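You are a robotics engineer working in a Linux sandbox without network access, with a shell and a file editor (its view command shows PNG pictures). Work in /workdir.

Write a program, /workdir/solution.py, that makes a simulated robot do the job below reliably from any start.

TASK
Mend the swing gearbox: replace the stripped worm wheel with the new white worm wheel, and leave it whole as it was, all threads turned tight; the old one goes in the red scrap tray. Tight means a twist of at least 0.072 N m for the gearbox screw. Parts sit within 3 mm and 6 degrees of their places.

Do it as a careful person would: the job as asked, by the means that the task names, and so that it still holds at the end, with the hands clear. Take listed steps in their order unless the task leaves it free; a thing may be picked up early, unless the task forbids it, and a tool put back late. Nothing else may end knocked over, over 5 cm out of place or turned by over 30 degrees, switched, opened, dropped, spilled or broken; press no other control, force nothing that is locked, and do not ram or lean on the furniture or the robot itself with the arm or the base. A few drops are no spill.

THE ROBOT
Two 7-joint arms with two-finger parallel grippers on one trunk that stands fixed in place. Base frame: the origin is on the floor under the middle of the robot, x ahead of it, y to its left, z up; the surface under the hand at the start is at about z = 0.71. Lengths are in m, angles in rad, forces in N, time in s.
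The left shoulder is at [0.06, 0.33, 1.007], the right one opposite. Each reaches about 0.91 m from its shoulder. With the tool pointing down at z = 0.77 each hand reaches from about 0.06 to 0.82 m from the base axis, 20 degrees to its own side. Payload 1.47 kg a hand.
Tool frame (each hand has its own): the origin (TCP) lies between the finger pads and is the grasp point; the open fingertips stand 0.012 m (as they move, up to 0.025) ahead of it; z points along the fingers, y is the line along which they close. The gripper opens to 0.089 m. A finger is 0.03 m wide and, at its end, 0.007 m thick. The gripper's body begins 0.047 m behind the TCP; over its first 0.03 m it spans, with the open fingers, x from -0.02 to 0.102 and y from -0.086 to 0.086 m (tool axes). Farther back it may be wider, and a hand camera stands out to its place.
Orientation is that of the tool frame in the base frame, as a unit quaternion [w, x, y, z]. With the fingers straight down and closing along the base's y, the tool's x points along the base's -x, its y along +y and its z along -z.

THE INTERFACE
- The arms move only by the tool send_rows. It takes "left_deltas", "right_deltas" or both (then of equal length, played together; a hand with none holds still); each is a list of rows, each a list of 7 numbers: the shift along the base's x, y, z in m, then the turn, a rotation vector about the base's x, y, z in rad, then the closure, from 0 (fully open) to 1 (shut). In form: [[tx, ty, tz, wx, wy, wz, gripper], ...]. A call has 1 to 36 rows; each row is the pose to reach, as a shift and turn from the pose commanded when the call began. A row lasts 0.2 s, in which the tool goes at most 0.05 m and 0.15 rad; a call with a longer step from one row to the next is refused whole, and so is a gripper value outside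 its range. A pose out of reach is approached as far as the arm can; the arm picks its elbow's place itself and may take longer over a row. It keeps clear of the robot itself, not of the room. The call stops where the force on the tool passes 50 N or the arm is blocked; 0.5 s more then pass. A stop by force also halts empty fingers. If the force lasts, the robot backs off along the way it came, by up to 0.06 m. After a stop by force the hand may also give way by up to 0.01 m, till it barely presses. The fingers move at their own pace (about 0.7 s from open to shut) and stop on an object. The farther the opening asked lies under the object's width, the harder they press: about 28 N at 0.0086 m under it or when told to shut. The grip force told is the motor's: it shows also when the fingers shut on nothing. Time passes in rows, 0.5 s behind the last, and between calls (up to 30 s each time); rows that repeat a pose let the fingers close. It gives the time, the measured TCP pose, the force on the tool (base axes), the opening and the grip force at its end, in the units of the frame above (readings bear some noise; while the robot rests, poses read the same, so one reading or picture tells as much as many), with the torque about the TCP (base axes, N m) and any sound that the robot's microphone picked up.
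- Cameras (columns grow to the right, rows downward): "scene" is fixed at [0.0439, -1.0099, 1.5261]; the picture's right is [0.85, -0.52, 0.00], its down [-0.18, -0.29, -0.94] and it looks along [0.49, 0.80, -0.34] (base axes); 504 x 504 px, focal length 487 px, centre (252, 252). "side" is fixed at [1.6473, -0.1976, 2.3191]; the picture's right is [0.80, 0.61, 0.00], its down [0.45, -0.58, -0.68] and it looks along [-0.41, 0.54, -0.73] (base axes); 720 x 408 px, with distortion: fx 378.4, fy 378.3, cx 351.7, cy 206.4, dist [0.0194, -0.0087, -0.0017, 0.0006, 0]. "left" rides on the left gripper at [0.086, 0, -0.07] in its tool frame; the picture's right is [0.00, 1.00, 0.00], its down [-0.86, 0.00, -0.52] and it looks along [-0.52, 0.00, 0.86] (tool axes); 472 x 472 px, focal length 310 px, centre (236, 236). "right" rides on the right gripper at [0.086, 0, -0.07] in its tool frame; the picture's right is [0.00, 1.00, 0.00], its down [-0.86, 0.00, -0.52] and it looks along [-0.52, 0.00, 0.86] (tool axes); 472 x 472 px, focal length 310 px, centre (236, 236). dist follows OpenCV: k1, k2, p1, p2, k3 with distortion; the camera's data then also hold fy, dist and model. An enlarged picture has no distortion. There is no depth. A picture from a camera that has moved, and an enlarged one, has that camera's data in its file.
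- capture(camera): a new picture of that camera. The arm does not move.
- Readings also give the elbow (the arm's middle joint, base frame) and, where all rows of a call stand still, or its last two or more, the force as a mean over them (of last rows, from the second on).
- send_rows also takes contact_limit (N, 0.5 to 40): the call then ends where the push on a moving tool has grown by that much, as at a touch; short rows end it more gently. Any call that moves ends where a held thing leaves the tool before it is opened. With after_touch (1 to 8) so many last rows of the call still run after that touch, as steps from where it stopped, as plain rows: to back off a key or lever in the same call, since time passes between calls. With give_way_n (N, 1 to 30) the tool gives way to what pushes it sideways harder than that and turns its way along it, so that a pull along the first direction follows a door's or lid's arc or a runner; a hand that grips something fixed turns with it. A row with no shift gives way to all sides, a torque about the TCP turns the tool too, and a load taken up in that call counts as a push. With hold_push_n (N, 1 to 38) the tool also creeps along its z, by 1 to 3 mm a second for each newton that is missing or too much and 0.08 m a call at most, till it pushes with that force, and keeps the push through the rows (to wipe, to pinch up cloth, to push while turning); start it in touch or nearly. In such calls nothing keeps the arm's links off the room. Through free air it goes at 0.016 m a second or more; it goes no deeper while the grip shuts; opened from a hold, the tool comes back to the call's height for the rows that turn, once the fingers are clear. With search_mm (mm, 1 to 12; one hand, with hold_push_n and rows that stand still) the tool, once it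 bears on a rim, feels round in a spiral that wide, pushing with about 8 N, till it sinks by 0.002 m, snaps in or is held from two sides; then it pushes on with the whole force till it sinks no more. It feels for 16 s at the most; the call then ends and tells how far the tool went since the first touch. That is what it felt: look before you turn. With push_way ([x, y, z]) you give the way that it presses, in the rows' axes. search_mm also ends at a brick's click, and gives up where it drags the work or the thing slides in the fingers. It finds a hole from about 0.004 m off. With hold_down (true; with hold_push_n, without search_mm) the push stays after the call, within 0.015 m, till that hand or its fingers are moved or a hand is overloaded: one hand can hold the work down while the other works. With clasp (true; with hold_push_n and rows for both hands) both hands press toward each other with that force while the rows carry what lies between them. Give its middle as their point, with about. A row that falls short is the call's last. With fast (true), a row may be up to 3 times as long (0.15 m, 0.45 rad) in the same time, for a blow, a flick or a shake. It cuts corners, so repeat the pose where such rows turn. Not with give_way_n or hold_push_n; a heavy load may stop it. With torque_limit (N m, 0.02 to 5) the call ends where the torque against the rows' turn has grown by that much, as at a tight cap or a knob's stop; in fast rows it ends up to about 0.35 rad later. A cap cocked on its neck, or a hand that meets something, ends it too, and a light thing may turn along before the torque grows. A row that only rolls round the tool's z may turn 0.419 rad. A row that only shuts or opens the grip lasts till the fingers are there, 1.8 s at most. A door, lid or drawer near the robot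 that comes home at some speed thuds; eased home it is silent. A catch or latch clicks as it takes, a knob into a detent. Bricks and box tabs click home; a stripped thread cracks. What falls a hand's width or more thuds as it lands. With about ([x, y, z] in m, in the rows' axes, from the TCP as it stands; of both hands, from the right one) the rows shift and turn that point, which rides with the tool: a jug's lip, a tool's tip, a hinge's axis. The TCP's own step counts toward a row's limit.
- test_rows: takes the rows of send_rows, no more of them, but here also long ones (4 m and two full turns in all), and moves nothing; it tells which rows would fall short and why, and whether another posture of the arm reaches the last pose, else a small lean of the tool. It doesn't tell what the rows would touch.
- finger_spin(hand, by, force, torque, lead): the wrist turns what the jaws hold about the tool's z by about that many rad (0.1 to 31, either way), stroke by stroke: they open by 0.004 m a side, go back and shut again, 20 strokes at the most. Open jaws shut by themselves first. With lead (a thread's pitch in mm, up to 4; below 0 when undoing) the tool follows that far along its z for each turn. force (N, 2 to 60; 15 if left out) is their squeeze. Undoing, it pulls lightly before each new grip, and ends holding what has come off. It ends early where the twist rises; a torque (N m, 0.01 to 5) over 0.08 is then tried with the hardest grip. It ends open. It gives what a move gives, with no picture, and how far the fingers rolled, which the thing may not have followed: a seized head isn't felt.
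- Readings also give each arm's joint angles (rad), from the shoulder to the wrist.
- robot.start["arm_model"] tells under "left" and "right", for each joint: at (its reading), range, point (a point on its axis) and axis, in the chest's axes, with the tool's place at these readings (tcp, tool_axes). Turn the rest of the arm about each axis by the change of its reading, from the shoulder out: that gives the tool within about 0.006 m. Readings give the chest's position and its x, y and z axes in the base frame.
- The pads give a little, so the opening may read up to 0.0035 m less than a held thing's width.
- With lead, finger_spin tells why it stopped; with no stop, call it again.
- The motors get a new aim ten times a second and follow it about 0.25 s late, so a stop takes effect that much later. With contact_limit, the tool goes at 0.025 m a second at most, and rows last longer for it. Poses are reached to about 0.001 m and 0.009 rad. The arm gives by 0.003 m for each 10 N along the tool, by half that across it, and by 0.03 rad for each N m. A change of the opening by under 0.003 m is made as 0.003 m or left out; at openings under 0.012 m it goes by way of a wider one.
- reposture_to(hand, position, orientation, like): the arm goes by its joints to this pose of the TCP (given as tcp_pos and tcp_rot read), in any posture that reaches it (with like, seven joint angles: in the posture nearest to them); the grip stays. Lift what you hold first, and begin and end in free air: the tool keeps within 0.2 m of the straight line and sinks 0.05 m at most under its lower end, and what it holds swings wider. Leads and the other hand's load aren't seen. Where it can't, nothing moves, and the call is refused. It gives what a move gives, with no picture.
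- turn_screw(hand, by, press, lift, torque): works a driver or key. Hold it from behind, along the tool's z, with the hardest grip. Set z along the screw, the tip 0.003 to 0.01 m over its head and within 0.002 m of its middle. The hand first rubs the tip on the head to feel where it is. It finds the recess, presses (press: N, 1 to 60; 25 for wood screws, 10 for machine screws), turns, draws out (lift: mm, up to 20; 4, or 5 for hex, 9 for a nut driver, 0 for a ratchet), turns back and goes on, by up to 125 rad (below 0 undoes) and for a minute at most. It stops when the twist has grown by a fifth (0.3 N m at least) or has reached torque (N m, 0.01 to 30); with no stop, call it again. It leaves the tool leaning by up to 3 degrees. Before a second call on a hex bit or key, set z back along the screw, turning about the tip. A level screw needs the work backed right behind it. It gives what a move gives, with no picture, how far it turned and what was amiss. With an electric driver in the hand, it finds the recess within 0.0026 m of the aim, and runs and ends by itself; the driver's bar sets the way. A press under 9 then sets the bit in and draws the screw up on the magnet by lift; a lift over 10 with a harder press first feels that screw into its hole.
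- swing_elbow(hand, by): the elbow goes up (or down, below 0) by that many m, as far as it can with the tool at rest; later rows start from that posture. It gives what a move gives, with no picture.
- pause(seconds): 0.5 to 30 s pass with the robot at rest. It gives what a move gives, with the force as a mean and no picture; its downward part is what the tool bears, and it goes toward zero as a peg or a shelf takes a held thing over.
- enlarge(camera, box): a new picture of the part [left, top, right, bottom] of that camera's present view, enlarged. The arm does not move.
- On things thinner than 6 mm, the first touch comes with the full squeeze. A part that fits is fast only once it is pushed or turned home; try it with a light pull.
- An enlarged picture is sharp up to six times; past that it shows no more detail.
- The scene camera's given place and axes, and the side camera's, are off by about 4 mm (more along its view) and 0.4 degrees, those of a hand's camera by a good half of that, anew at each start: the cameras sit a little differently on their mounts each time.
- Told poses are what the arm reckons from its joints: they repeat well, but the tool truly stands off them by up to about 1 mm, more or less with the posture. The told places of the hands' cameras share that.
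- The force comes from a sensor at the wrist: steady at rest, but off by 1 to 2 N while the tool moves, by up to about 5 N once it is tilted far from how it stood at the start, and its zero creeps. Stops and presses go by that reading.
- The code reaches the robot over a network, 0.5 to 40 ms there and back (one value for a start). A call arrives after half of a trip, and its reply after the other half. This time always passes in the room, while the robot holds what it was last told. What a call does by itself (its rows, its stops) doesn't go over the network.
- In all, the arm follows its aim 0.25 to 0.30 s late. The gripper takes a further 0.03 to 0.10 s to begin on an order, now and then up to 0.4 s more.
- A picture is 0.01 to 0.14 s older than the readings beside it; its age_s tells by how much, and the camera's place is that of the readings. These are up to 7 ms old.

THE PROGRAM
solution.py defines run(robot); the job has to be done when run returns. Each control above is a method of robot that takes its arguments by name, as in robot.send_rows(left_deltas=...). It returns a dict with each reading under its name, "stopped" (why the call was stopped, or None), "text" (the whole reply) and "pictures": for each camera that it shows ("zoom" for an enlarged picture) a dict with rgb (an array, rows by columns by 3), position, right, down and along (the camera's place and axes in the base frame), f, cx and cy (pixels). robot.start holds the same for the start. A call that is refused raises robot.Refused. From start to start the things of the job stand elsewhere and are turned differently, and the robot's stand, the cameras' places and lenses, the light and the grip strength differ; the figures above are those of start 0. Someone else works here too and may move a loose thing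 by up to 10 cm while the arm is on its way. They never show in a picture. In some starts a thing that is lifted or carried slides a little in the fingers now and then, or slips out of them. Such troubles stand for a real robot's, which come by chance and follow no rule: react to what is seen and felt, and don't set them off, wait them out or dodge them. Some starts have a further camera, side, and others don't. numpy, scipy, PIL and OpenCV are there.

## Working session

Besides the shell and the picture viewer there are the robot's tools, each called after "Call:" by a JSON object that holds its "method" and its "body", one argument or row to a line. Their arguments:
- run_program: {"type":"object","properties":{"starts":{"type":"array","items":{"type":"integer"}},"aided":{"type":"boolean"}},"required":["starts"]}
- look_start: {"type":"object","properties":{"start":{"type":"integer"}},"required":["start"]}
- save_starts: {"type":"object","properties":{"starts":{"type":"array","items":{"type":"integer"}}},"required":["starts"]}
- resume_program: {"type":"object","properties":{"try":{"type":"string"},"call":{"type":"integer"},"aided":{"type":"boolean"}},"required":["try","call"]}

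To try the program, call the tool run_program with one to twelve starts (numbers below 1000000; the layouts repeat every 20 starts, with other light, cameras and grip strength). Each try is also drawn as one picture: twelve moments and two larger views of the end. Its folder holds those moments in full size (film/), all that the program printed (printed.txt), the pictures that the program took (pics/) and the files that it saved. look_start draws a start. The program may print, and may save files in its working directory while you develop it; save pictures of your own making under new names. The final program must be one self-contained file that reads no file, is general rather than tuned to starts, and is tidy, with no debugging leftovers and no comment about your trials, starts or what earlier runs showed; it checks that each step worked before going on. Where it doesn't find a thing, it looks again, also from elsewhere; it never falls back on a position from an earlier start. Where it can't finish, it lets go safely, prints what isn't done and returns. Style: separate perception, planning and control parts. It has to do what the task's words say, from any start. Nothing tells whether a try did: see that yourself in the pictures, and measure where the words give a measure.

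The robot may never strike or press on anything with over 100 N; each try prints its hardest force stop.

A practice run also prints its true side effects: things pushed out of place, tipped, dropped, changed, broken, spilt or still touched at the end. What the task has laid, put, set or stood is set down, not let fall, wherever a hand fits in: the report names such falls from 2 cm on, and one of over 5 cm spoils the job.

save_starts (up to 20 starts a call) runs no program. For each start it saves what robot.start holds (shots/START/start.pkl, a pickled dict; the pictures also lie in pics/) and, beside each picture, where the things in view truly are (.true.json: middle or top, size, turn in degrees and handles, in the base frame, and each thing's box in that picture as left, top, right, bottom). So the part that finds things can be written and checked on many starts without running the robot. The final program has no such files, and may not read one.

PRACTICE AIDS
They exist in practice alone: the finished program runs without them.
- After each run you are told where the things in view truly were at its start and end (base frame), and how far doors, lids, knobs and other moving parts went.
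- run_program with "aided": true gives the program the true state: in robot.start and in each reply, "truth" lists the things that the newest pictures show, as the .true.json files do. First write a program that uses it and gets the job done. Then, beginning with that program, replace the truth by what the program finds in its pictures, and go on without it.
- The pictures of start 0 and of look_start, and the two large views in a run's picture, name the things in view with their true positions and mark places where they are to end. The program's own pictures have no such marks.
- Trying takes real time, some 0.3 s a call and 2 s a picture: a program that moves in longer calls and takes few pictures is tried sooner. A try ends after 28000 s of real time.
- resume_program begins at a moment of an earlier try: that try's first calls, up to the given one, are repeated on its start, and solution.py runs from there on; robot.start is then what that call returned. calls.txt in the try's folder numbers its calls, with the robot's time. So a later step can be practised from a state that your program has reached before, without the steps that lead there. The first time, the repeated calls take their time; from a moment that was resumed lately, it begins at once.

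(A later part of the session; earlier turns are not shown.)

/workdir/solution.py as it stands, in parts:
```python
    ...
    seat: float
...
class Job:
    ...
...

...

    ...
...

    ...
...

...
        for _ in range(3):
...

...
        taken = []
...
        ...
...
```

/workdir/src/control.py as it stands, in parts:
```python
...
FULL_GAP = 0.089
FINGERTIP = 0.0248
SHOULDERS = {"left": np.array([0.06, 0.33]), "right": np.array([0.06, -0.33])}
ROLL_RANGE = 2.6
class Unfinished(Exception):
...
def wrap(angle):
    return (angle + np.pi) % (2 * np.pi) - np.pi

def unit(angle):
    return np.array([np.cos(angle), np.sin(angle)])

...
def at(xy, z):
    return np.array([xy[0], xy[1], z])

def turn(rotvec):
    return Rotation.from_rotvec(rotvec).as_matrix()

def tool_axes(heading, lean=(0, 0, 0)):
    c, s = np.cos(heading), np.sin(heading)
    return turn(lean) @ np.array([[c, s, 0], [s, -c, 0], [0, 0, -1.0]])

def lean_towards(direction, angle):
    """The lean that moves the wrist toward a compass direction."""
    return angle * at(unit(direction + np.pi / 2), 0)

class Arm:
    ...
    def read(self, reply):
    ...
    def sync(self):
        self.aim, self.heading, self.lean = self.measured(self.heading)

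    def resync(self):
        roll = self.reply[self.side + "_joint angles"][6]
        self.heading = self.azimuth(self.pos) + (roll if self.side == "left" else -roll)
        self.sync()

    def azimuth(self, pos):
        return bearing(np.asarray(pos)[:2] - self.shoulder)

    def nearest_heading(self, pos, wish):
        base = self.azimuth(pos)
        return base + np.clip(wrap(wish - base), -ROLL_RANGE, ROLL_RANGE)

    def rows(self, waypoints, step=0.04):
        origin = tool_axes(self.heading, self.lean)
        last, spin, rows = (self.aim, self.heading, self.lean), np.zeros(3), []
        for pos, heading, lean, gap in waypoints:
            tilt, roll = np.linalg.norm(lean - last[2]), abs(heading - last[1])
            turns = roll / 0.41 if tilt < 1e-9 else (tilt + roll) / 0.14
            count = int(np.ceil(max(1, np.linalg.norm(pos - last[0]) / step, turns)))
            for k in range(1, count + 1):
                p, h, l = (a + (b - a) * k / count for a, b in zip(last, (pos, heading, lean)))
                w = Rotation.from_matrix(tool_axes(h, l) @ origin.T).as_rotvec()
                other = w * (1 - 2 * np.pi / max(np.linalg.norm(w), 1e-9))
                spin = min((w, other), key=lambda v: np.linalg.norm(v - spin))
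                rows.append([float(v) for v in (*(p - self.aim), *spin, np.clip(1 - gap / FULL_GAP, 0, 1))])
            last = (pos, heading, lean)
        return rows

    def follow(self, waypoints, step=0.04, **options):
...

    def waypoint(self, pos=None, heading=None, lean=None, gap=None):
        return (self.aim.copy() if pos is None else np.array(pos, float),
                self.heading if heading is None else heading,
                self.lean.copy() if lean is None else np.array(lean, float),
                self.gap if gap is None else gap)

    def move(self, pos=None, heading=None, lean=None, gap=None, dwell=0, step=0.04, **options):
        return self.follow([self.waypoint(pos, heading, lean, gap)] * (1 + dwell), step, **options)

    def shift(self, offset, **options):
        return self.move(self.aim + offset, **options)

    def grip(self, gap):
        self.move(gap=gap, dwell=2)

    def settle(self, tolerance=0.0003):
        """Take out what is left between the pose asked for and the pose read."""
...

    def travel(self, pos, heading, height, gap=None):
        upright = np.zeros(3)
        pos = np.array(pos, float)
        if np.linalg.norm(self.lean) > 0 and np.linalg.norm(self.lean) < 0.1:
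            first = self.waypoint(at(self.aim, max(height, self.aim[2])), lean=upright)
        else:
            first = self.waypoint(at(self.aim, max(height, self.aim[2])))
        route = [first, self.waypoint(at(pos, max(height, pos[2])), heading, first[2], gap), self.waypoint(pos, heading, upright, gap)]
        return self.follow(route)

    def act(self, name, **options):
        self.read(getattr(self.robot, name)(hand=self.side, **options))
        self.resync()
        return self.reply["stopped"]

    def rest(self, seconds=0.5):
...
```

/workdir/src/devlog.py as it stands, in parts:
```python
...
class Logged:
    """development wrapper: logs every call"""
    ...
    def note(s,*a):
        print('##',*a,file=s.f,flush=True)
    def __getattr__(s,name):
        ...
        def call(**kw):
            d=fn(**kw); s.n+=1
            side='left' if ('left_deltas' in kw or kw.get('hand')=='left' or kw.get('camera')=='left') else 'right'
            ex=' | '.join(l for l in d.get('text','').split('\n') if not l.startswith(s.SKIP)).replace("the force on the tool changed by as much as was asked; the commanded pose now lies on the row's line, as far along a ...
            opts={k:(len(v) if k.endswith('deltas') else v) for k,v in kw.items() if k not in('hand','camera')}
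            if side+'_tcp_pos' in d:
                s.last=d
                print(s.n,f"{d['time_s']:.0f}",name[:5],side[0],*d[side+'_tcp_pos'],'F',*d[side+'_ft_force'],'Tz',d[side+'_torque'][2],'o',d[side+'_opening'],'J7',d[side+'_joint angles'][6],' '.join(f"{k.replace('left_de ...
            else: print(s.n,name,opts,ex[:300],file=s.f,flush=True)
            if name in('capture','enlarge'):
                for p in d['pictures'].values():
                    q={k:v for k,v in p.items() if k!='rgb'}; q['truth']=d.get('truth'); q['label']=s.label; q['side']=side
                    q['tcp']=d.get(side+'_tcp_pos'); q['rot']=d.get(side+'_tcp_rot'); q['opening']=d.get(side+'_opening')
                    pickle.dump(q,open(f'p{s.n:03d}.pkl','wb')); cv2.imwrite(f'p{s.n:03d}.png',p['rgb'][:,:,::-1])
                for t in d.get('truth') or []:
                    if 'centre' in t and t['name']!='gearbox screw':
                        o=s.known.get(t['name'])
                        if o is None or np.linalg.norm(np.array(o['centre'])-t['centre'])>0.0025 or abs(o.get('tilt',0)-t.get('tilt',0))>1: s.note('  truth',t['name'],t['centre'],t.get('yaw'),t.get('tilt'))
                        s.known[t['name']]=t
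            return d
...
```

```bash
cd /workdir && cat > src/job0.py <<'E'

TABLE = 0.71
@dataclass(frozen=True)
class Part:
    name: str
    height: float
    width: float
    depth: float
    seat: float
KNOB = Part("cream pull knob", 0.026, 0.0216, 0.019, 0.100)
COVER = Part("black gearbox cover", 0.031, 0.0268, 0.017, 0.063)
COLLAR = Part("brass clutch collar", 0.010, 0.0187, 0.0088, 0.080)
OLD = Part("stripped worm wheel", 0.036, 0.0145, 0.015, 0.044)
NEW = Part("white worm wheel", 0.036, 0.0145, 0.015, 0.044)
SPINDLE_TOP = TABLE + 0.113
PLATE_TOP = TABLE + 0.0667
HEAD_TOP = TABLE + 0.0703
SAFE = TABLE + 0.2
HOVER = 0.08
WORK = np.radians(135)
HANDOVER = np.array([0.40, -0.08, 1.0])
DRIVER_SLOPE = np.radians(3.4)
TIP = 0.176
CAM = np.array([0.086, 0, -0.07])

def zoom(robot, arm, point, radius, label):
    robot.label = label
    q = arm.axes.T @ (point - arm.pos) - CAM
    d = q @ [-0.5166, 0, 0.8563]
    u, v = 236 + 309.5 * q[1] / d, 236 + 309.5 * (q @ [-0.8563, 0, -0.5166]) / d
    half = int(np.clip(309.5 * radius / d, 40, 236))
    u, v = (int(np.clip(c, half, 472 - half)) for c in (u, v))
    return robot.enlarge(camera=arm.side, box=[u - half, v - half, u + half, v + half])

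def truth(reply, name):
    return [t for t in reply['truth'] if t['name'] == name]

def segment_distance(p, a, b):
    t = np.clip((p - a) @ (b - a) / ((b - a) @ (b - a)), 0, 1)
    return np.linalg.norm(p - a - t * (b - a))

def parking_spot(gearbox, axis, board, tray, taken, room, shared):
    best = None
    for x in np.arange(board[0] - 0.27, board[0] + 0.001, 0.01):
        for y in np.arange(-0.45, 0.3, 0.01):
            p = np.array([x, y])
            if segment_distance(p, gearbox, gearbox + 0.11 * unit(axis)) < 0.135: continue
            if abs(x - board[0]) < 0.08 + room + 0.02 and abs(y - board[1]) < 0.113 + room + 0.02: continue
            if np.linalg.norm(p - tray) < 0.1 + room: continue
            if any(np.linalg.norm(p - q) < r + room + 0.035 for q, r in taken): continue
            if np.linalg.norm(p - SHOULDERS['right']) > 0.66 or shared and np.linalg.norm(p - SHOULDERS['left']) > 0.64: continue
            cost = np.linalg.norm(p - gearbox)
            if best is None or cost < best[0]: best = cost, p
    taken.append((best[1], room))
    return best[1]

class Job:
    def __init__(self, robot):
        self.robot = robot
        self.left, self.right = Arm(robot, 'left'), Arm(robot, 'right')

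    def look(self, arm, part, xy, top, heading=None, radius=0.03):
        for _ in range(4):
            h = arm.nearest_heading(xy, WORK if heading is None else heading)
            arm.travel(at(xy, top + HOVER), h, SAFE if np.linalg.norm(xy - arm.aim[:2]) > 0.02 else 0, gap=part.width + 0.016)
            found = truth(zoom(self.robot, arm, at(xy, top), radius, part.name), part.name)
            if not found:
                self.robot.label = 'wide ' + part.name
                found = truth(self.robot.capture(camera=arm.side), part.name)
            if not found: raise Unfinished('no ' + part.name)
            self.seen = found[0]
            new = np.array(found[0]['centre'][:2])
            if np.linalg.norm(new - xy) < 0.005: return new
            xy = new
        return xy

    def take(self, arm, part, xy, foot, heading=None, radius=0.03):
        self.robot.note('take', part.name)
        top = foot + part.height
        xy = self.look(arm, part, xy, top, heading, radius)
        z = top - part.depth + FINGERTIP
        arm.move(at(xy, z + part.depth + 0.008)); arm.settle()
        if arm.move(at(xy, z), contact_limit=4): raise Unfinished('touched ' + part.name)
        arm.grip(0)
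        if abs(arm.opening - part.width) > 0.002: raise Unfinished('grip ' + part.name)
        self.inhand(arm, part, 'gripped')
        return xy

    def inhand(self, arm, part, label):
        r = zoom(self.robot, arm, arm.pos + arm.axes[:, 2] * (FINGERTIP - part.depth), 0.025, label + ' ' + part.name)
        for t in truth(r, part.name):
            self.robot.note('  inhand', label, part.name, (arm.axes.T @ (np.array(t['centre']) - arm.pos) * 1000).round(1), t.get('tilt'), t.get('yaw'))
        if abs(arm.opening - part.width) > 0.003:
            self.robot.label = 'lost ' + part.name; self.robot.capture(camera=arm.side)
            raise Unfinished('lost ' + part.name)

    def hang(self, part):
        return FINGERTIP + part.height - part.depth

    def lift_off(self, arm, part):
        self.robot.note('lift', part.name)
        if arm.move(at(arm.aim, arm.aim[2] + 0.015), contact_limit=8) and abs(arm.opening - part.width) < 0.003: raise Unfinished('stuck ' + part.name)
        arm.move(at(arm.aim, SPINDLE_TOP + 0.02 + self.hang(part)), step=0.012)
        self.inhand(arm, part, 'lifted')

    def set_down(self, arm, part, xy, floor):
        self.robot.note('set down', part.name)
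        z = floor + self.hang(part)
        arm.travel(at(xy, z + 0.02), arm.nearest_heading(xy, arm.heading), SPINDLE_TOP + 0.02 + self.hang(part))
        self.inhand(arm, part, 'carried')
        arm.move(at(xy, z - 0.004), contact_limit=3)
        arm.grip(part.width + 0.016)
        arm.move(at(xy, arm.aim[2] + HOVER))

    def fit(self, part, xy, heading):
        arm = self.right
        self.robot.note('fit', part.name)
        above = SPINDLE_TOP + self.hang(part)
        arm.move(at(arm.aim, arm.aim[2] + 0.02), step=0.01)
        self.inhand(arm, part, 'lifted')
        arm.travel(at(xy, above + 0.004), heading, above + 0.02); arm.settle()
        self.inhand(arm, part, 'carried')
        z = TABLE + part.seat + self.hang(part)
        arm.move(at(xy, z - 0.003), contact_limit=4)
        self.robot.note('  short by', round(arm.pos[2] - z, 4))
        if arm.pos[2] - z > 0.0015:
            arm.move(dwell=10, hold_push_n=25 if part is KNOB else 10, search_mm=3)
            self.robot.note('  short by', round(arm.pos[2] - z, 4))
        self.inhand(arm, part, 'seated')
        arm.grip(part.width + 0.016)
        arm.move(at(xy, TABLE + part.seat + part.height + HOVER))
        self.robot.note('  ', truth(zoom(self.robot, arm, at(xy, TABLE + part.seat + part.height), 0.055, 'fitted ' + part.name), part.name)[0]['foot_top_z'])

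    def screws(self, label):
        arm = self.right
        arm.travel(at(self.gearbox, TABLE + COVER.seat + COVER.height + HOVER), arm.nearest_heading(self.gearbox, WORK), SAFE, gap=0.043)
        r = zoom(self.robot, arm, at(self.gearbox, PLATE_TOP), 0.055, label)
        self.robot.note('  screws', [(t['centre'], t['tilt']) for t in truth(r, 'gearbox screw')])
        return [np.array(t['centre'][:2]) for t in truth(r, 'gearbox screw')]

    def spin(self, xy, way):
        arm = self.right
        self.robot.note('spin', xy, way)
        first, last = (arm.azimuth(xy) + s * way * ROLL_RANGE for s in (-1, 1))
        z = PLATE_TOP + FINGERTIP
        arm.travel(at(xy, HEAD_TOP + HOVER), first, TABLE + 0.16, gap=0.016)
        zoom(self.robot, arm, at(xy, HEAD_TOP), 0.015, 'screw')
        arm.move(at(xy, z + 0.012)); arm.settle()
        arm.move(at(xy, z - 0.003), contact_limit=3)
        self.robot.note('  touch', round(arm.pos[2] - z, 4))
        z = arm.pos[2] + 0.0005
        arm.move(at(xy, z)); arm.settle()
        for stroke in range(14):
            rise = 0.0006
            low, high = at(xy, z), at(xy, z + rise)
            a, b = (low, high) if way > 0 else (high, low)
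            arm.follow([arm.waypoint(a, gap=0), arm.waypoint(b, last, gap=0)])
            if way > 0 and stroke >= 7:
                arm.move(at(xy, z + 0.0028), dwell=2)
                free = arm.force[2] > -1.2
                arm.move(high)
                if free: break
            if way < 0 and stroke >= 7: break
            arm.follow([arm.waypoint(gap=0.016), arm.waypoint(a, first, gap=0.016)])
        arm.grip(0.016)
        arm.move(at(xy, TABLE + 0.16))

    def fetch_driver(self):
        L, R = self.left, self.right
        self.robot.note('fetch driver')
        H = HANDOVER
        L.travel([0.38, 0.15, 1.03], np.pi / 2, 1.0, gap=0.06)
        L.move(H + [0, 0.13, 0], lean=[-np.pi / 2, 0, 0])
        for _ in range(2):
            g = at(self.driver - 0.08 * unit(self.driver_yaw), TABLE + 0.0365)
            R.travel(g + [0, 0, 0.13], R.nearest_heading(g, self.driver_yaw), SAFE, gap=0.052)
            self.robot.label = 'driver'
            t = truth(self.robot.capture(camera='right'), 'blue screwdriver')[0]
            self.driver, self.driver_yaw = np.array(t['centre'][:2]), np.radians(t['yaw'])
        g = at(self.driver - 0.08 * unit(self.driver_yaw), TABLE + 0.0365)
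        self.cradle = g, R.nearest_heading(g, self.driver_yaw)
        R.move(g + [0, 0, 0.04], self.cradle[1]); R.move(g, contact_limit=4); R.grip(0)
        R.move(g + [0, 0, 0.04], step=0.01)
        self.robot.label = 'driver lifted'; self.robot.capture(camera='right')
        self.to_crosswise()
        self.robot.label = 'driver offered'; self.robot.capture(camera='left')
        L.move(H + [0, 0.008, 0], contact_limit=4); L.grip(0)
        R.grip(0.055)
        R.move(H + [0, 0, 0.06], lean=[0, 0, 0], dwell=2); R.grip(0)
        L.grip(0.06); L.shift([0, 0.14, 0])
        self.robot.label = 'driver held'; self.robot.capture(camera='left')
        zoom(self.robot, R, R.pos + TIP * R.axes[:, 2], 0.02, 'tip')
        L.shift([0, 0.1, 0])

    def crosswise(self):
        lean = np.array([np.pi / 2 - DRIVER_SLOPE, 0, 0])
        return HANDOVER + [0, 0, 0.068] + turn(lean) @ [0, 0, 0.0125], lean

    def to_crosswise(self):
        R = self.right
        p, lean = self.crosswise()
        R.travel([0.42, -0.27, 0.95], -np.pi / 2, 0.9)
        R.move(p + [0, -0.05, 0], lean=lean); R.move(p, dwell=1)

    def return_driver(self):
        L, R = self.left, self.right
        self.robot.note('return driver')
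        H = HANDOVER
        R.travel(H + [0, 0, 0.06], -np.pi / 2, 1.04)
        L.move(H + [0, 0.14, 0])
        self.robot.label = 'driver held'; self.robot.capture(camera='left')
        L.move(H + [0, 0.06, 0]); L.move(H + [0, 0.008, 0], contact_limit=4); L.grip(0)
        R.grip(0.055)
        p, lean = self.crosswise()
        R.move(p, lean=lean, dwell=2); R.grip(0)
        L.grip(0.06); L.shift([0, 0.14, 0])
        R.move(p + [0, -0.05, 0]); R.move([0.42, -0.27, 0.95], lean=[0, 0, 0])
        g, heading = self.cradle
        R.travel(g + [0, 0, 0.03], heading, 0.9)
        self.robot.label = 'driver over cradle'; self.robot.capture(camera='right')
        R.move(g - [0, 0, 0.003], contact_limit=3); R.grip(0.052); R.move(g + [0, 0, 0.13])
        self.robot.label = 'driver'; self.robot.capture(camera='right')
        L.move([0.38, 0.2, 1.03], lean=[0, 0, 0])

    def tighten(self, xy):
        R = self.right
        self.robot.note('tighten', xy)
        reach = np.linalg.norm(xy - R.shoulder)
        lean = lean_towards(R.azimuth(xy) + np.pi, max(0, reach - 0.68) / 0.42)
        z = tool_axes(0, lean)[:, 2]
        heading = R.azimuth(xy) + 0.5
        R.follow([R.waypoint(at(R.aim, max(R.aim[2], SPINDLE_TOP + 0.012 + TIP))), R.waypoint(at(xy, SPINDLE_TOP + 0.012) - TIP * z, heading, lean), R.waypoint(at(xy, HEAD_TOP + 0.025) - TIP * z, heading, lean)])
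        zoom(self.robot, R, at(xy, HEAD_TOP + 0.012), 0.02, 'tip and head')
        R.move(at(xy, HEAD_TOP + 0.005) - TIP * z); R.settle()
        zoom(self.robot, R, at(xy, HEAD_TOP), 0.02, 'tip over head')
        for _ in range(3):
            if R.act('turn_screw', by=20, press=10, lift=4, torque=0.12): break
        R.move(dwell=4, hold_push_n=10)
        for k in range(12):
            R.move(heading=R.heading - 0.1, dwell=2)
            if R.torque[2] > 0.17: break
        R.move(heading=R.heading + 0.04)
        R.move(at(R.aim, SPINDLE_TOP + 0.012 + TIP - 0.03), step=0.01)

    def run(self):
        robot, L, R = self.robot, self.left, self.right
        T = {t['name']: t for t in robot.start['truth']}
        xy = lambda n: np.array(T[n]['centre'][:2])
        self.gearbox, axis = xy(COVER.name), np.radians(T['pedestal fan motor']['yaw']) + np.pi
        self.driver, self.driver_yaw = xy('blue screwdriver'), np.radians(T['blue screwdriver']['yaw'])
        board, tray, new = xy('gear board'), xy('red scrap tray'), xy(NEW.name)
        taken = []
        spot = {p: parking_spot(self.gearbox, axis, board, tray, taken, room, p is OLD) for p, room in ((COVER, 0.055), (COLLAR, 0.02), (KNOB, 0.02), (OLD, 0.02))}
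        robot.note('spots', [s.round(3) for s in spot.values()])
        L.travel([0.38, 0.22, 1.03], np.pi / 2, 1.0, gap=0)
        p = at(board + [-0.05, 0.05], 1.04); R.travel(p, R.nearest_heading(p, np.pi), 1.0, gap=0)
        robot.label = 'survey board'; robot.capture(camera='right')
        g = self.gearbox
        top = TABLE + KNOB.seat + KNOB.height
        for rel, hs in ((2.0, (0.15, 0.08)), (2.0 - np.pi, (0.08, 0.15))):
            for h in hs:
                R.travel(at(g, top + h), R.azimuth(g) + rel, 0, gap=0.04)
                r = zoom(robot, R, at(g, top - 0.03), 0.06, 'calibrate')
        t = truth(r, COVER.name)[0]; g = self.gearbox = np.array(t['centre'][:2])
        # hold the gearbox down and pull the knob
        side = float(np.clip(axis % (2 * np.pi) + np.pi / 2, np.radians(135), np.radians(165))) if axis % (2 * np.pi) < np.radians(115) else np.radians(190)
        self.take(R, KNOB, g, TABLE + KNOB.seat, heading=side + np.pi, radius=0.055)
        lean = lean_towards(side, np.radians(60)); heading = side - np.pi / 2
        tool_z = tool_axes(heading, lean)[:, 2]
        press = at(g + 0.028 * unit(side), PLATE_TOP + 0.006) - FINGERTIP * tool_z
        L.move(press + at(0.08 * unit(side), 0.12) + [0, 0.08, 0], heading, lean)
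        L.move(press + at(0.03 * unit(side), 0.03)); L.move(press + [0, 0, 0.008])
        L.move(press - [0, 0, 0.01], contact_limit=5)
        L.move(dwell=6, hold_push_n=22, push_way=[0, 0, -1], hold_down=True)
        robot.label = 'holding'; robot.capture(camera='right')
        for k in range(12):
            R.shift([0, 0, 0.002])
            if 'pop' in R.reply['text'] or k > 2 and R.force[2] > -2: break
        L.move(press + at(0.03 * unit(side), 0.03)); L.move(press + at(0.08 * unit(side), 0.12) + [0, 0.08, 0])
        L.move([0.38, 0.22, 1.03], np.pi / 2, [0, 0, 0])
        self.lift_off(R, KNOB); knob_heading = R.heading
        self.set_down(R, KNOB, spot[KNOB], TABLE)
        for s in self.screws('seated'): self.spin(s, 1)
        self.screws('free')
        for part in (COVER, COLLAR, OLD):
            g = self.gearbox = self.take(R, part, g, TABLE + part.seat, radius=0.055)
            if part is COVER: cover_yaw = np.radians(self.seen['yaw'])
            self.lift_off(R, part); self.set_down(R, part, spot[part], TABLE)
        R.travel(at(g, SPINDLE_TOP + HOVER), R.nearest_heading(g, WORK), SAFE); zoom(robot, R, at(g, TABLE + 0.08), 0.055, 'empty')
        R.travel([0.4, -0.35, SAFE], 2.0, SAFE)
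        L.travel(at(tray, SAFE), np.pi / 2, SAFE); robot.label = 'tray'
        tray = np.array(truth(robot.capture(camera='left'), 'red scrap tray')[0]['centre'][:2])
        self.take(L, OLD, spot[OLD], TABLE, heading=np.pi / 2)
        L.shift([0, 0, 0.02], step=0.01); self.inhand(L, OLD, 'lifted')
        self.set_down(L, OLD, tray, TABLE + 0.004); robot.label = 'tray'; robot.capture(camera='left')
        L.travel([0.38, 0.22, 1.03], np.pi / 2, 1.0)
        self.take(R, NEW, new, TABLE + 0.008, heading=np.pi - 0.01); self.fit(NEW, g, R.nearest_heading(g, R.heading))
        self.take(R, COLLAR, spot[COLLAR], TABLE); self.fit(COLLAR, g, R.heading)
        self.take(R, COVER, spot[COVER], TABLE, radius=0.055); self.fit(COVER, g, R.heading + wrap(cover_yaw - np.radians(self.seen['yaw'])))
        for s in self.screws('loose'): self.spin(s, -1)
        screws = self.screws('run down')
        self.fetch_driver()
        for s in screws: self.tighten(s)
        self.return_driver()
        self.screws('tight')
        self.take(R, KNOB, spot[KNOB], TABLE, heading=knob_heading); self.fit(KNOB, g, knob_heading)
        R.grip(0); R.move(at(g, top + FINGERTIP + 0.015)); R.move(at(g, top + FINGERTIP - 0.004), contact_limit=4)
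        R.move(dwell=8, hold_push_n=35); R.move(at(g, top + HOVER), gap=0.04)
        robot.note(truth(zoom(robot, R, at(g, top - 0.03), 0.06, 'end'), KNOB.name)[0]['foot_top_z'])
        R.shift([-0.05, 0, 0.05])

def run(robot):
    robot = Logged(robot)
    try:
        Job(robot).run(); print('done')
    except Exception as e:
        robot.note(traceback.format_exc()); print('FAILED', repr(e), robot.n)
E
cat src/control.py src/devlog.py src/job0.py > solution.py && python3 -c "import solution"
```

```text
(no output)
```

Call:
{"method": "run_program", "body": {
  "starts": [1,8,18,17],
  "aided": true
}}

```text
start 1: the program ran to its end; ended at 0 s after 1 calls; force stops 0; side effects: none; picture: runs/016_start1/film.png
truly, at the start (base frame, m): pedestal fan motor middle [0.665, 0.045, 0.766], turned -90.0 degrees; white worm wheel middle [0.717, -0.14, 0.736], turned 73.0 degrees; black gearbox cover middle [0.665, -0.005, 0.788], turned -90.0 degrees; gearbox screw middle [0.634, -0.035, 0.773], turned -90.0 degrees; gearbox screw middle [0.696, -0.035, 0.773], turned -90.0 degrees; cream pull knob middle [0.665, -0.005, 0.823], turned -90.0 degrees; gear scrap top [0.676, 0.24, 0.714], turned -76.0 degrees; blue screwdriver middle [0.612, -0.187, 0.733], turned -88.0 degrees; gear board middle [0.66, -0.186, 0.721], turned -88.0 degrees; red scrap tray middle [0.676, 0.24, 0.722], turned -76.0 degrees
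truly, at the end (base frame, m): pedestal fan motor middle [0.665, 0.045, 0.766], turned -90.0 degrees; white worm wheel middle [0.717, -0.14, 0.736], turned 73.0 degrees; black gearbox cover middle [0.665, -0.005, 0.788], turned -90.0 degrees; gearbox screw middle [0.634, -0.035, 0.773], turned -90.0 degrees; gearbox screw middle [0.696, -0.035, 0.773], turned -90.0 degrees; cream pull knob middle [0.665, -0.005, 0.823], turned -90.0 degrees; gear scrap top [0.676, 0.24, 0.714], turned -76.0 degrees; blue screwdriver middle [0.612, -0.187, 0.733], turned -88.0 degrees; gear board middle [0.66, -0.186, 0.721], turned -88.0 degrees; red scrap tray middle [0.676, 0.24, 0.722], turned -76.0 degrees
FAILED Refused('row 3 steps farther than a row can; nothing moved') 0

start 8: the program ran to its end; ended at 0 s after 1 calls; force stops 0; side effects: none; picture: runs/016_start8/film.png
truly, at the start (base frame, m): pedestal fan motor middle [0.462, -0.046, 0.766], turned -42.0 degrees; white worm wheel middle [0.529, -0.261, 0.736], turned 18.0 degrees; black gearbox cover middle [0.499, -0.08, 0.788], turned -42.0 degrees; gearbox screw middle [0.501, -0.123, 0.773], turned -42.0 degrees; cream pull knob middle [0.499, -0.08, 0.823], turned -42.0 degrees; gear scrap top [0.515, 0.133, 0.714], turned -90.0 degrees; red scrap tray middle [0.515, 0.133, 0.722], turned -90.0 degrees; gear board middle [0.512, -0.296, 0.721], turned -89.0 degrees; blue screwdriver middle [0.464, -0.298, 0.733], turned -89.0 degrees; gearbox leaflet middle [0.706, -0.048, 0.844], turned -90.0 degrees; copper wire middle [0.63, 0.383, 0.718]
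truly, at the end (base frame, m): pedestal fan motor middle [0.462, -0.046, 0.766], turned -42.0 degrees; white worm wheel middle [0.529, -0.261, 0.736], turned 18.0 degrees; black gearbox cover middle [0.499, -0.08, 0.788], turned -42.0 degrees; gearbox screw middle [0.501, -0.123, 0.773], turned -42.0 degrees; cream pull knob middle [0.499, -0.08, 0.823], turned -42.0 degrees; gear scrap top [0.515, 0.133, 0.714], turned -90.0 degrees; red scrap tray middle [0.515, 0.133, 0.722], turned -90.0 degrees; gear board middle [0.512, -0.296, 0.721], turned -89.0 degrees; blue screwdriver middle [0.464, -0.298, 0.733], turned -89.0 degrees; gearbox leaflet middle [0.706, -0.048, 0.844], turned -90.0 degrees; copper wire middle [0.63, 0.383, 0.718]
FAILED Refused('row 2 steps farther than a row can; nothing moved') 0

start 18: the program ran to its end; ended at 0 s after 1 calls; force stops 0; side effects: none; picture: runs/016_start18/film.png
truly, at the start (base frame, m): pedestal fan motor middle [0.385, -0.004, 0.766], turned -136.0 degrees; white worm wheel middle [0.587, -0.253, 0.736], turned -60.0 degrees; black gearbox cover middle [0.349, -0.039, 0.788], turned -136.0 degrees; gearbox screw middle [0.306, -0.038, 0.773], turned -136.0 degrees; gearbox screw middle [0.349, -0.082, 0.773], turned -136.0 degrees; cream pull knob middle [0.349, -0.039, 0.823], turned -136.0 degrees; gear scrap top [0.519, 0.212, 0.714], turned -79.0 degrees; red scrap tray middle [0.519, 0.212, 0.722], turned -79.0 degrees; blue screwdriver middle [0.462, -0.246, 0.733], turned -88.0 degrees; gear board middle [0.51, -0.244, 0.721], turned -88.0 degrees; copper wire middle [0.63, 0.433, 0.718]; gearbox leaflet middle [0.706, 0.002, 0.844], turned -90.0 degrees
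truly, at the end (base frame, m): pedestal fan motor middle [0.385, -0.004, 0.766], turned -136.0 degrees; white worm wheel middle [0.587, -0.253, 0.736], turned -60.0 degrees; black gearbox cover middle [0.349, -0.039, 0.788], turned -136.0 degrees; gearbox screw middle [0.306, -0.038, 0.773], turned -136.0 degrees; gearbox screw middle [0.349, -0.082, 0.773], turned -136.0 degrees; cream pull knob middle [0.349, -0.039, 0.823], turned -136.0 degrees; gear scrap top [0.519, 0.212, 0.714], turned -79.0 degrees; red scrap tray middle [0.519, 0.212, 0.722], turned -79.0 degrees; blue screwdriver middle [0.462, -0.246, 0.733], turned -88.0 degrees; gear board middle [0.51, -0.244, 0.721], turned -88.0 degrees; copper wire middle [0.63, 0.433, 0.718]; gearbox leaflet middle [0.706, 0.002, 0.844], turned -90.0 degrees
FAILED Refused('row 2 steps farther than a row can; nothing moved') 0

start 17: the program ran to its end; ended at 0 s after 1 calls; force stops 0; side effects: none; picture: runs/016_start17/film.png
truly, at the start (base frame, m): pedestal fan motor middle [0.395, 0.012, 0.766], turned -73.0 degrees; white worm wheel middle [0.595, -0.282, 0.736], turned 104.0 degrees; black gearbox cover middle [0.41, -0.036, 0.788], turned -73.0 degrees; gearbox screw middle [0.371, -0.016, 0.773], turned -73.0 degrees; gearbox screw middle [0.389, -0.074, 0.773], turned -73.0 degrees; gearbox screw middle [0.448, -0.055, 0.773], turned -73.0 degrees; cream pull knob middle [0.41, -0.036, 0.823], turned -73.0 degrees; gear scrap top [0.568, 0.102, 0.714], turned -83.0 degrees; blue screwdriver middle [0.517, -0.29, 0.733], turned -90.0 degrees; gear board middle [0.565, -0.29, 0.721], turned -90.0 degrees; red scrap tray middle [0.568, 0.102, 0.722], turned -83.0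 degrees; gearbox leaflet middle [0.756, -0.048, 0.844], turned -90.0 degrees
truly, at the end (base frame, m): pedestal fan motor middle [0.395, 0.012, 0.766], turned -73.0 degrees; white worm wheel middle [0.595, -0.282, 0.736], turned 104.0 degrees; black gearbox cover middle [0.41, -0.036, 0.788], turned -73.0 degrees; gearbox screw middle [0.371, -0.016, 0.773], turned -73.0 degrees; gearbox screw middle [0.389, -0.074, 0.773], turned -73.0 degrees; gearbox screw middle [0.448, -0.055, 0.773], turned -73.0 degrees; cream pull knob middle [0.41, -0.036, 0.823], turned -73.0 degrees; gear scrap top [0.568, 0.102, 0.714], turned -83.0 degrees; blue screwdriver middle [0.517, -0.29, 0.733], turned -90.0 degrees; gear board middle [0.565, -0.29, 0.721], turned -90.0 degrees; red scrap tray middle [0.568, 0.102, 0.722], turned -83.0 degrees; gearbox leaflet middle [0.756, -0.048, 0.844], turned -90.0 degrees
FAILED Refused('row 2 steps farther than a row can; nothing moved') 0
```

```bash
cd /workdir && python3 - <<'E'
s=open('src/control.py').read()
a=s.index("    def rows(self, waypoints"); b=s.index("    def waypoint(self")
s=s[:a]+'''    def interpolate(self, waypoints, step):
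        """Cut a route into poses that lie one row apart."""
        last, poses = (self.aim, self.heading, self.lean), []
        for pos, heading, lean, gap in waypoints:
            shift, roll = np.linalg.norm(pos - last[0]), abs(heading - last[1])
            tilt = np.linalg.norm(lean - last[2])
            only_rolls = shift < 0.001 and tilt < 1e-9 and np.linalg.norm(lean) < 0.01
            count = int(np.ceil(max(1, shift / step, (tilt + roll) / (0.41 if only_rolls else 0.14))))
            for k in range(1, count + 1):
                poses.append((*(a + (b - a) * k / count for a, b in zip(last, (pos, heading, lean))), gap))
            last = (pos, heading, lean)
        return poses

    def rows(self, poses):
        origin, spin, rows = tool_axes(self.heading, self.lean), np.zeros(3), []
        for pos, heading, lean, gap in poses:
            short = Rotation.from_matrix(tool_axes(heading, lean) @ origin.T).as_rotvec()
            long = short * (1 - 2 * np.pi / max(np.linalg.norm(short), 1e-9))
            spin = min((short, long), key=lambda v: np.linalg.norm(v - spin))
            rows.append([float(v) for v in (*(pos - self.aim), *spin, np.clip(1 - gap / FULL_GAP, 0, 1))])
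        return rows

    def follow(self, waypoints, step=0.04, **options):
        poses = self.interpolate(waypoints, step)
        for first in range(0, len(poses), 36):
            part = poses[first:first + 36]
            self.read(self.robot.send_rows(**{self.side + "_deltas": self.rows(part)}, **options))
            self.aim, self.heading, self.lean, self.gap = part[-1]
            if self.reply["stopped"] or "hold_push_n" in options:
                if np.linalg.norm(self.lean) < 0.3:
                    self.resync()
                else:
                    self.sync()
                break
        return self.reply["stopped"]

'''+s[b:]
a=s.index("    def travel(self"); b=s.index("    def act(self")
s=s[:a]+'''    def travel(self, pos, heading, height, gap=None):
        """Go up to a height, across, and down to a pose with the fingers pointing down."""
        upright = np.zeros(3)
        over = at(pos, max(height, pos[2]))
        route = [self.waypoint(at(self.aim, max(height, self.aim[2])), lean=upright)]
        meanwhile = 0.14 * np.linalg.norm(over - route[0][0]) / 0.04
        partway = heading - np.clip(heading - self.heading, -meanwhile, meanwhile)
        if abs(partway - self.heading) > 0.3:
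            route.append(self.waypoint(route[0][0], partway, upright, gap))
        route.append(self.waypoint(over, heading, upright, gap))
        if over[2] > pos[2]:
            route.append(self.waypoint(pos, heading, upright, gap))
        return self.follow(route)

'''+s[b:]
open('src/control.py','w').write(s)
E
cat src/control.py src/devlog.py src/job0.py > solution.py && python3 -c "import solution"
```

```text
(no output)
```

Call:
{"method": "run_program", "body": {
  "starts": [1,8,18,17],
  "aided": true
}}

```text
start 1: the program ran to its end; ended at 981 s after 483 calls; force stops 1, the hardest at 52 N; side effects: gear scrap was pushed out of place; gear cover is still touched; picture: runs/017_start1/film.png
truly, at the start (base frame, m): pedestal fan motor middle [0.665, 0.045, 0.766], turned -90.0 degrees; white worm wheel middle [0.717, -0.14, 0.736], turned 73.0 degrees; black gearbox cover middle [0.665, -0.005, 0.788], turned -90.0 degrees; gearbox screw middle [0.634, -0.035, 0.773], turned -90.0 degrees; gearbox screw middle [0.696, -0.035, 0.773], turned -90.0 degrees; cream pull knob middle [0.665, -0.005, 0.823], turned -90.0 degrees; gear scrap top [0.676, 0.24, 0.714], turned -76.0 degrees; blue screwdriver middle [0.612, -0.187, 0.733], turned -88.0 degrees; gear board middle [0.66, -0.186, 0.721], turned -88.0 degrees; red scrap tray middle [0.676, 0.24, 0.722], turned -76.0 degrees
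truly, at the end (base frame, m): pedestal fan motor middle [0.568, 0.189, 0.766], turned -136.0 degrees; black gearbox cover middle [0.532, 0.154, 0.788], turned -137.0 degrees; gearbox screw middle [0.532, 0.198, 0.773], turned 83.0 degrees; gearbox screw middle [0.489, 0.156, 0.773], turned 80.0 degrees; gearbox screw middle [0.532, 0.111, 0.773], turned 75.0 degrees; cream pull knob middle [0.475, 0.189, 0.723], turned -38.0 degrees; gear scrap top [0.707, 0.3, 0.714], turned -100.0 degrees; red scrap tray middle [0.707, 0.3, 0.722], turned -100.0 degrees; blue screwdriver middle [0.612, -0.121, 0.726], turned 67.0 degrees; gearbox leaflet middle [0.856, 0.052, 0.844], turned -90.0 degrees; gear board middle [0.66, -0.186, 0.721], turned -88.0 degrees; rotor board middle [0.62, 0.21, 0.434], turned -90.0 degrees
truly, parts that move: red side cutters handle turns from 0 (shut) to 38 (open) degrees: -0 at the start, -0 to -0 on the way, -0 at the end; orange side cutters handle turns from 0 (shut) to 38 (open) degrees: 0 at the start, 0 to 0 on the way, 0 at the end
FAILED Unfinished('touched cream pull knob') 483

start 8: the program ran to its end; ended at 34 s after 34 calls; force stops 0; side effects: gear knob is still touched; picture: runs/017_start8/film.png
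truly, at the start (base frame, m): pedestal fan motor middle [0.462, -0.046, 0.766], turned -42.0 degrees; white worm wheel middle [0.529, -0.261, 0.736], turned 18.0 degrees; black gearbox cover middle [0.499, -0.08, 0.788], turned -42.0 degrees; gearbox screw middle [0.501, -0.123, 0.773], turned -42.0 degrees; cream pull knob middle [0.499, -0.08, 0.823], turned -42.0 degrees; gear scrap top [0.515, 0.133, 0.714], turned -90.0 degrees; red scrap tray middle [0.515, 0.133, 0.722], turned -90.0 degrees; gear board middle [0.512, -0.296, 0.721], turned -89.0 degrees; blue screwdriver middle [0.464, -0.298, 0.733], turned -89.0 degrees; gearbox leaflet middle [0.706, -0.048, 0.844], turned -90.0 degrees; copper wire middle [0.63, 0.383, 0.718]
truly, at the end (base frame, m): pedestal fan motor middle [0.461, -0.048, 0.766], turned -43.0 degrees; white worm wheel middle [0.529, -0.261, 0.736], turned 18.0 degrees; black gearbox cover middle [0.498, -0.082, 0.788], turned -43.0 degrees; gearbox screw middle [0.499, -0.125, 0.773], turned -43.0 degrees; gearbox screw middle [0.541, -0.079, 0.773], turned -43.0 degrees; cream pull knob middle [0.498, -0.082, 0.823], turned -42.0 degrees; gear scrap top [0.515, 0.133, 0.714], turned -90.0 degrees; gearbox leaflet middle [0.706, -0.048, 0.844], turned -90.0 degrees; blue screwdriver middle [0.464, -0.298, 0.733], turned -89.0 degrees; red scrap tray middle [0.515, 0.133, 0.722], turned -90.0 degrees; gear board middle [0.512, -0.296, 0.721], turned -89.0 degrees; motor nest middle [0.45, -0.19, 0.44], turned -90.0 degrees; red side cutters middle [0.931, -0.042, 0.719], turned 45.0 degrees
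FAILED Unfinished('stuck cream pull knob') 34

start 18: the program ran to its end; ended at 825 s after 504 calls; force stops 1, the hardest at 61 N; side effects: none; picture: runs/017_start18/film.png
truly, at the start (base frame, m): pedestal fan motor middle [0.385, -0.004, 0.766], turned -136.0 degrees; white worm wheel middle [0.587, -0.253, 0.736], turned -60.0 degrees; black gearbox cover middle [0.349, -0.039, 0.788], turned -136.0 degrees; gearbox screw middle [0.306, -0.038, 0.773], turned -136.0 degrees; gearbox screw middle [0.349, -0.082, 0.773], turned -136.0 degrees; cream pull knob middle [0.349, -0.039, 0.823], turned -136.0 degrees; gear scrap top [0.519, 0.212, 0.714], turned -79.0 degrees; red scrap tray middle [0.519, 0.212, 0.722], turned -79.0 degrees; blue screwdriver middle [0.462, -0.246, 0.733], turned -88.0 degrees; gear board middle [0.51, -0.244, 0.721], turned -88.0 degrees; copper wire middle [0.63, 0.433, 0.718]; gearbox leaflet middle [0.706, 0.002, 0.844], turned -90.0 degrees
truly, at the end (base frame, m): pedestal fan motor middle [0.384, -0.006, 0.766], turned -135.0 degrees; white worm wheel middle [0.348, -0.041, 0.772], turned -63.0 degrees; black gearbox cover middle [0.348, -0.041, 0.788], turned -142.0 degrees; gearbox screw middle [0.323, 0.055, 0.713], turned 135.0 degrees; gearbox screw middle [0.193, -0.03, 0.713], turned 71.0 degrees; gearbox screw middle [0.305, -0.179, 0.713], turned -86.0 degrees; cream pull knob middle [0.348, -0.041, 0.823], turned -136.0 degrees; gear scrap top [0.519, 0.212, 0.714], turned -79.0 degrees; red scrap tray middle [0.519, 0.212, 0.722], turned -79.0 degrees; blue screwdriver middle [0.469, -0.253, 0.733], turned -80.0 degrees; gear board middle [0.51, -0.247, 0.721], turned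 -87.0 degrees; gearbox leaflet middle [0.706, 0.002, 0.844], turned -90.0 degrees; copper wire middle [0.63, 0.433, 0.718]
truly, parts that move: red side cutters handle turns from 0 (shut) to 38 (open) degrees: -0 at the start, -0 to -0 on the way, -0 at the end
done

start 17: the program ran to its end; ended at 36 s after 34 calls; force stops 0; side effects: gear knob is still touched; picture: runs/017_start17/film.png
truly, at the start (base frame, m): pedestal fan motor middle [0.395, 0.012, 0.766], turned -73.0 degrees; white worm wheel middle [0.595, -0.282, 0.736], turned 104.0 degrees; black gearbox cover middle [0.41, -0.036, 0.788], turned -73.0 degrees; gearbox screw middle [0.371, -0.016, 0.773], turned -73.0 degrees; gearbox screw middle [0.389, -0.074, 0.773], turned -73.0 degrees; gearbox screw middle [0.448, -0.055, 0.773], turned -73.0 degrees; cream pull knob middle [0.41, -0.036, 0.823], turned -73.0 degrees; gear scrap top [0.568, 0.102, 0.714], turned -83.0 degrees; blue screwdriver middle [0.517, -0.29, 0.733], turned -90.0 degrees; gear board middle [0.565, -0.29, 0.721], turned -90.0 degrees; red scrap tray middle [0.568, 0.102, 0.722], turned -83.0 degrees; gearbox leaflet middle [0.756, -0.048, 0.844], turned -90.0 degrees
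truly, at the end (base frame, m): pedestal fan motor middle [0.394, 0.011, 0.766], turned -73.0 degrees; white worm wheel middle [0.595, -0.282, 0.736], turned 104.0 degrees; black gearbox cover middle [0.409, -0.037, 0.788], turned -73.0 degrees; gearbox screw middle [0.37, -0.017, 0.773], turned -73.0 degrees; gearbox screw middle [0.388, -0.074, 0.773], turned -73.0 degrees; gearbox screw middle [0.447, -0.057, 0.773], turned -73.0 degrees; cream pull knob middle [0.409, -0.037, 0.823], turned -73.0 degrees; gear scrap top [0.568, 0.102, 0.714], turned -83.0 degrees; red scrap tray middle [0.568, 0.102, 0.722], turned -83.0 degrees; blue screwdriver middle [0.517, -0.29, 0.733], turned -90.0 degrees; gear board middle [0.565, -0.29, 0.721], turned -90.0 degrees; gearbox leaflet middle [0.756, -0.048, 0.844], turned -90.0 degrees
FAILED Unfinished('stuck cream pull knob') 34
```

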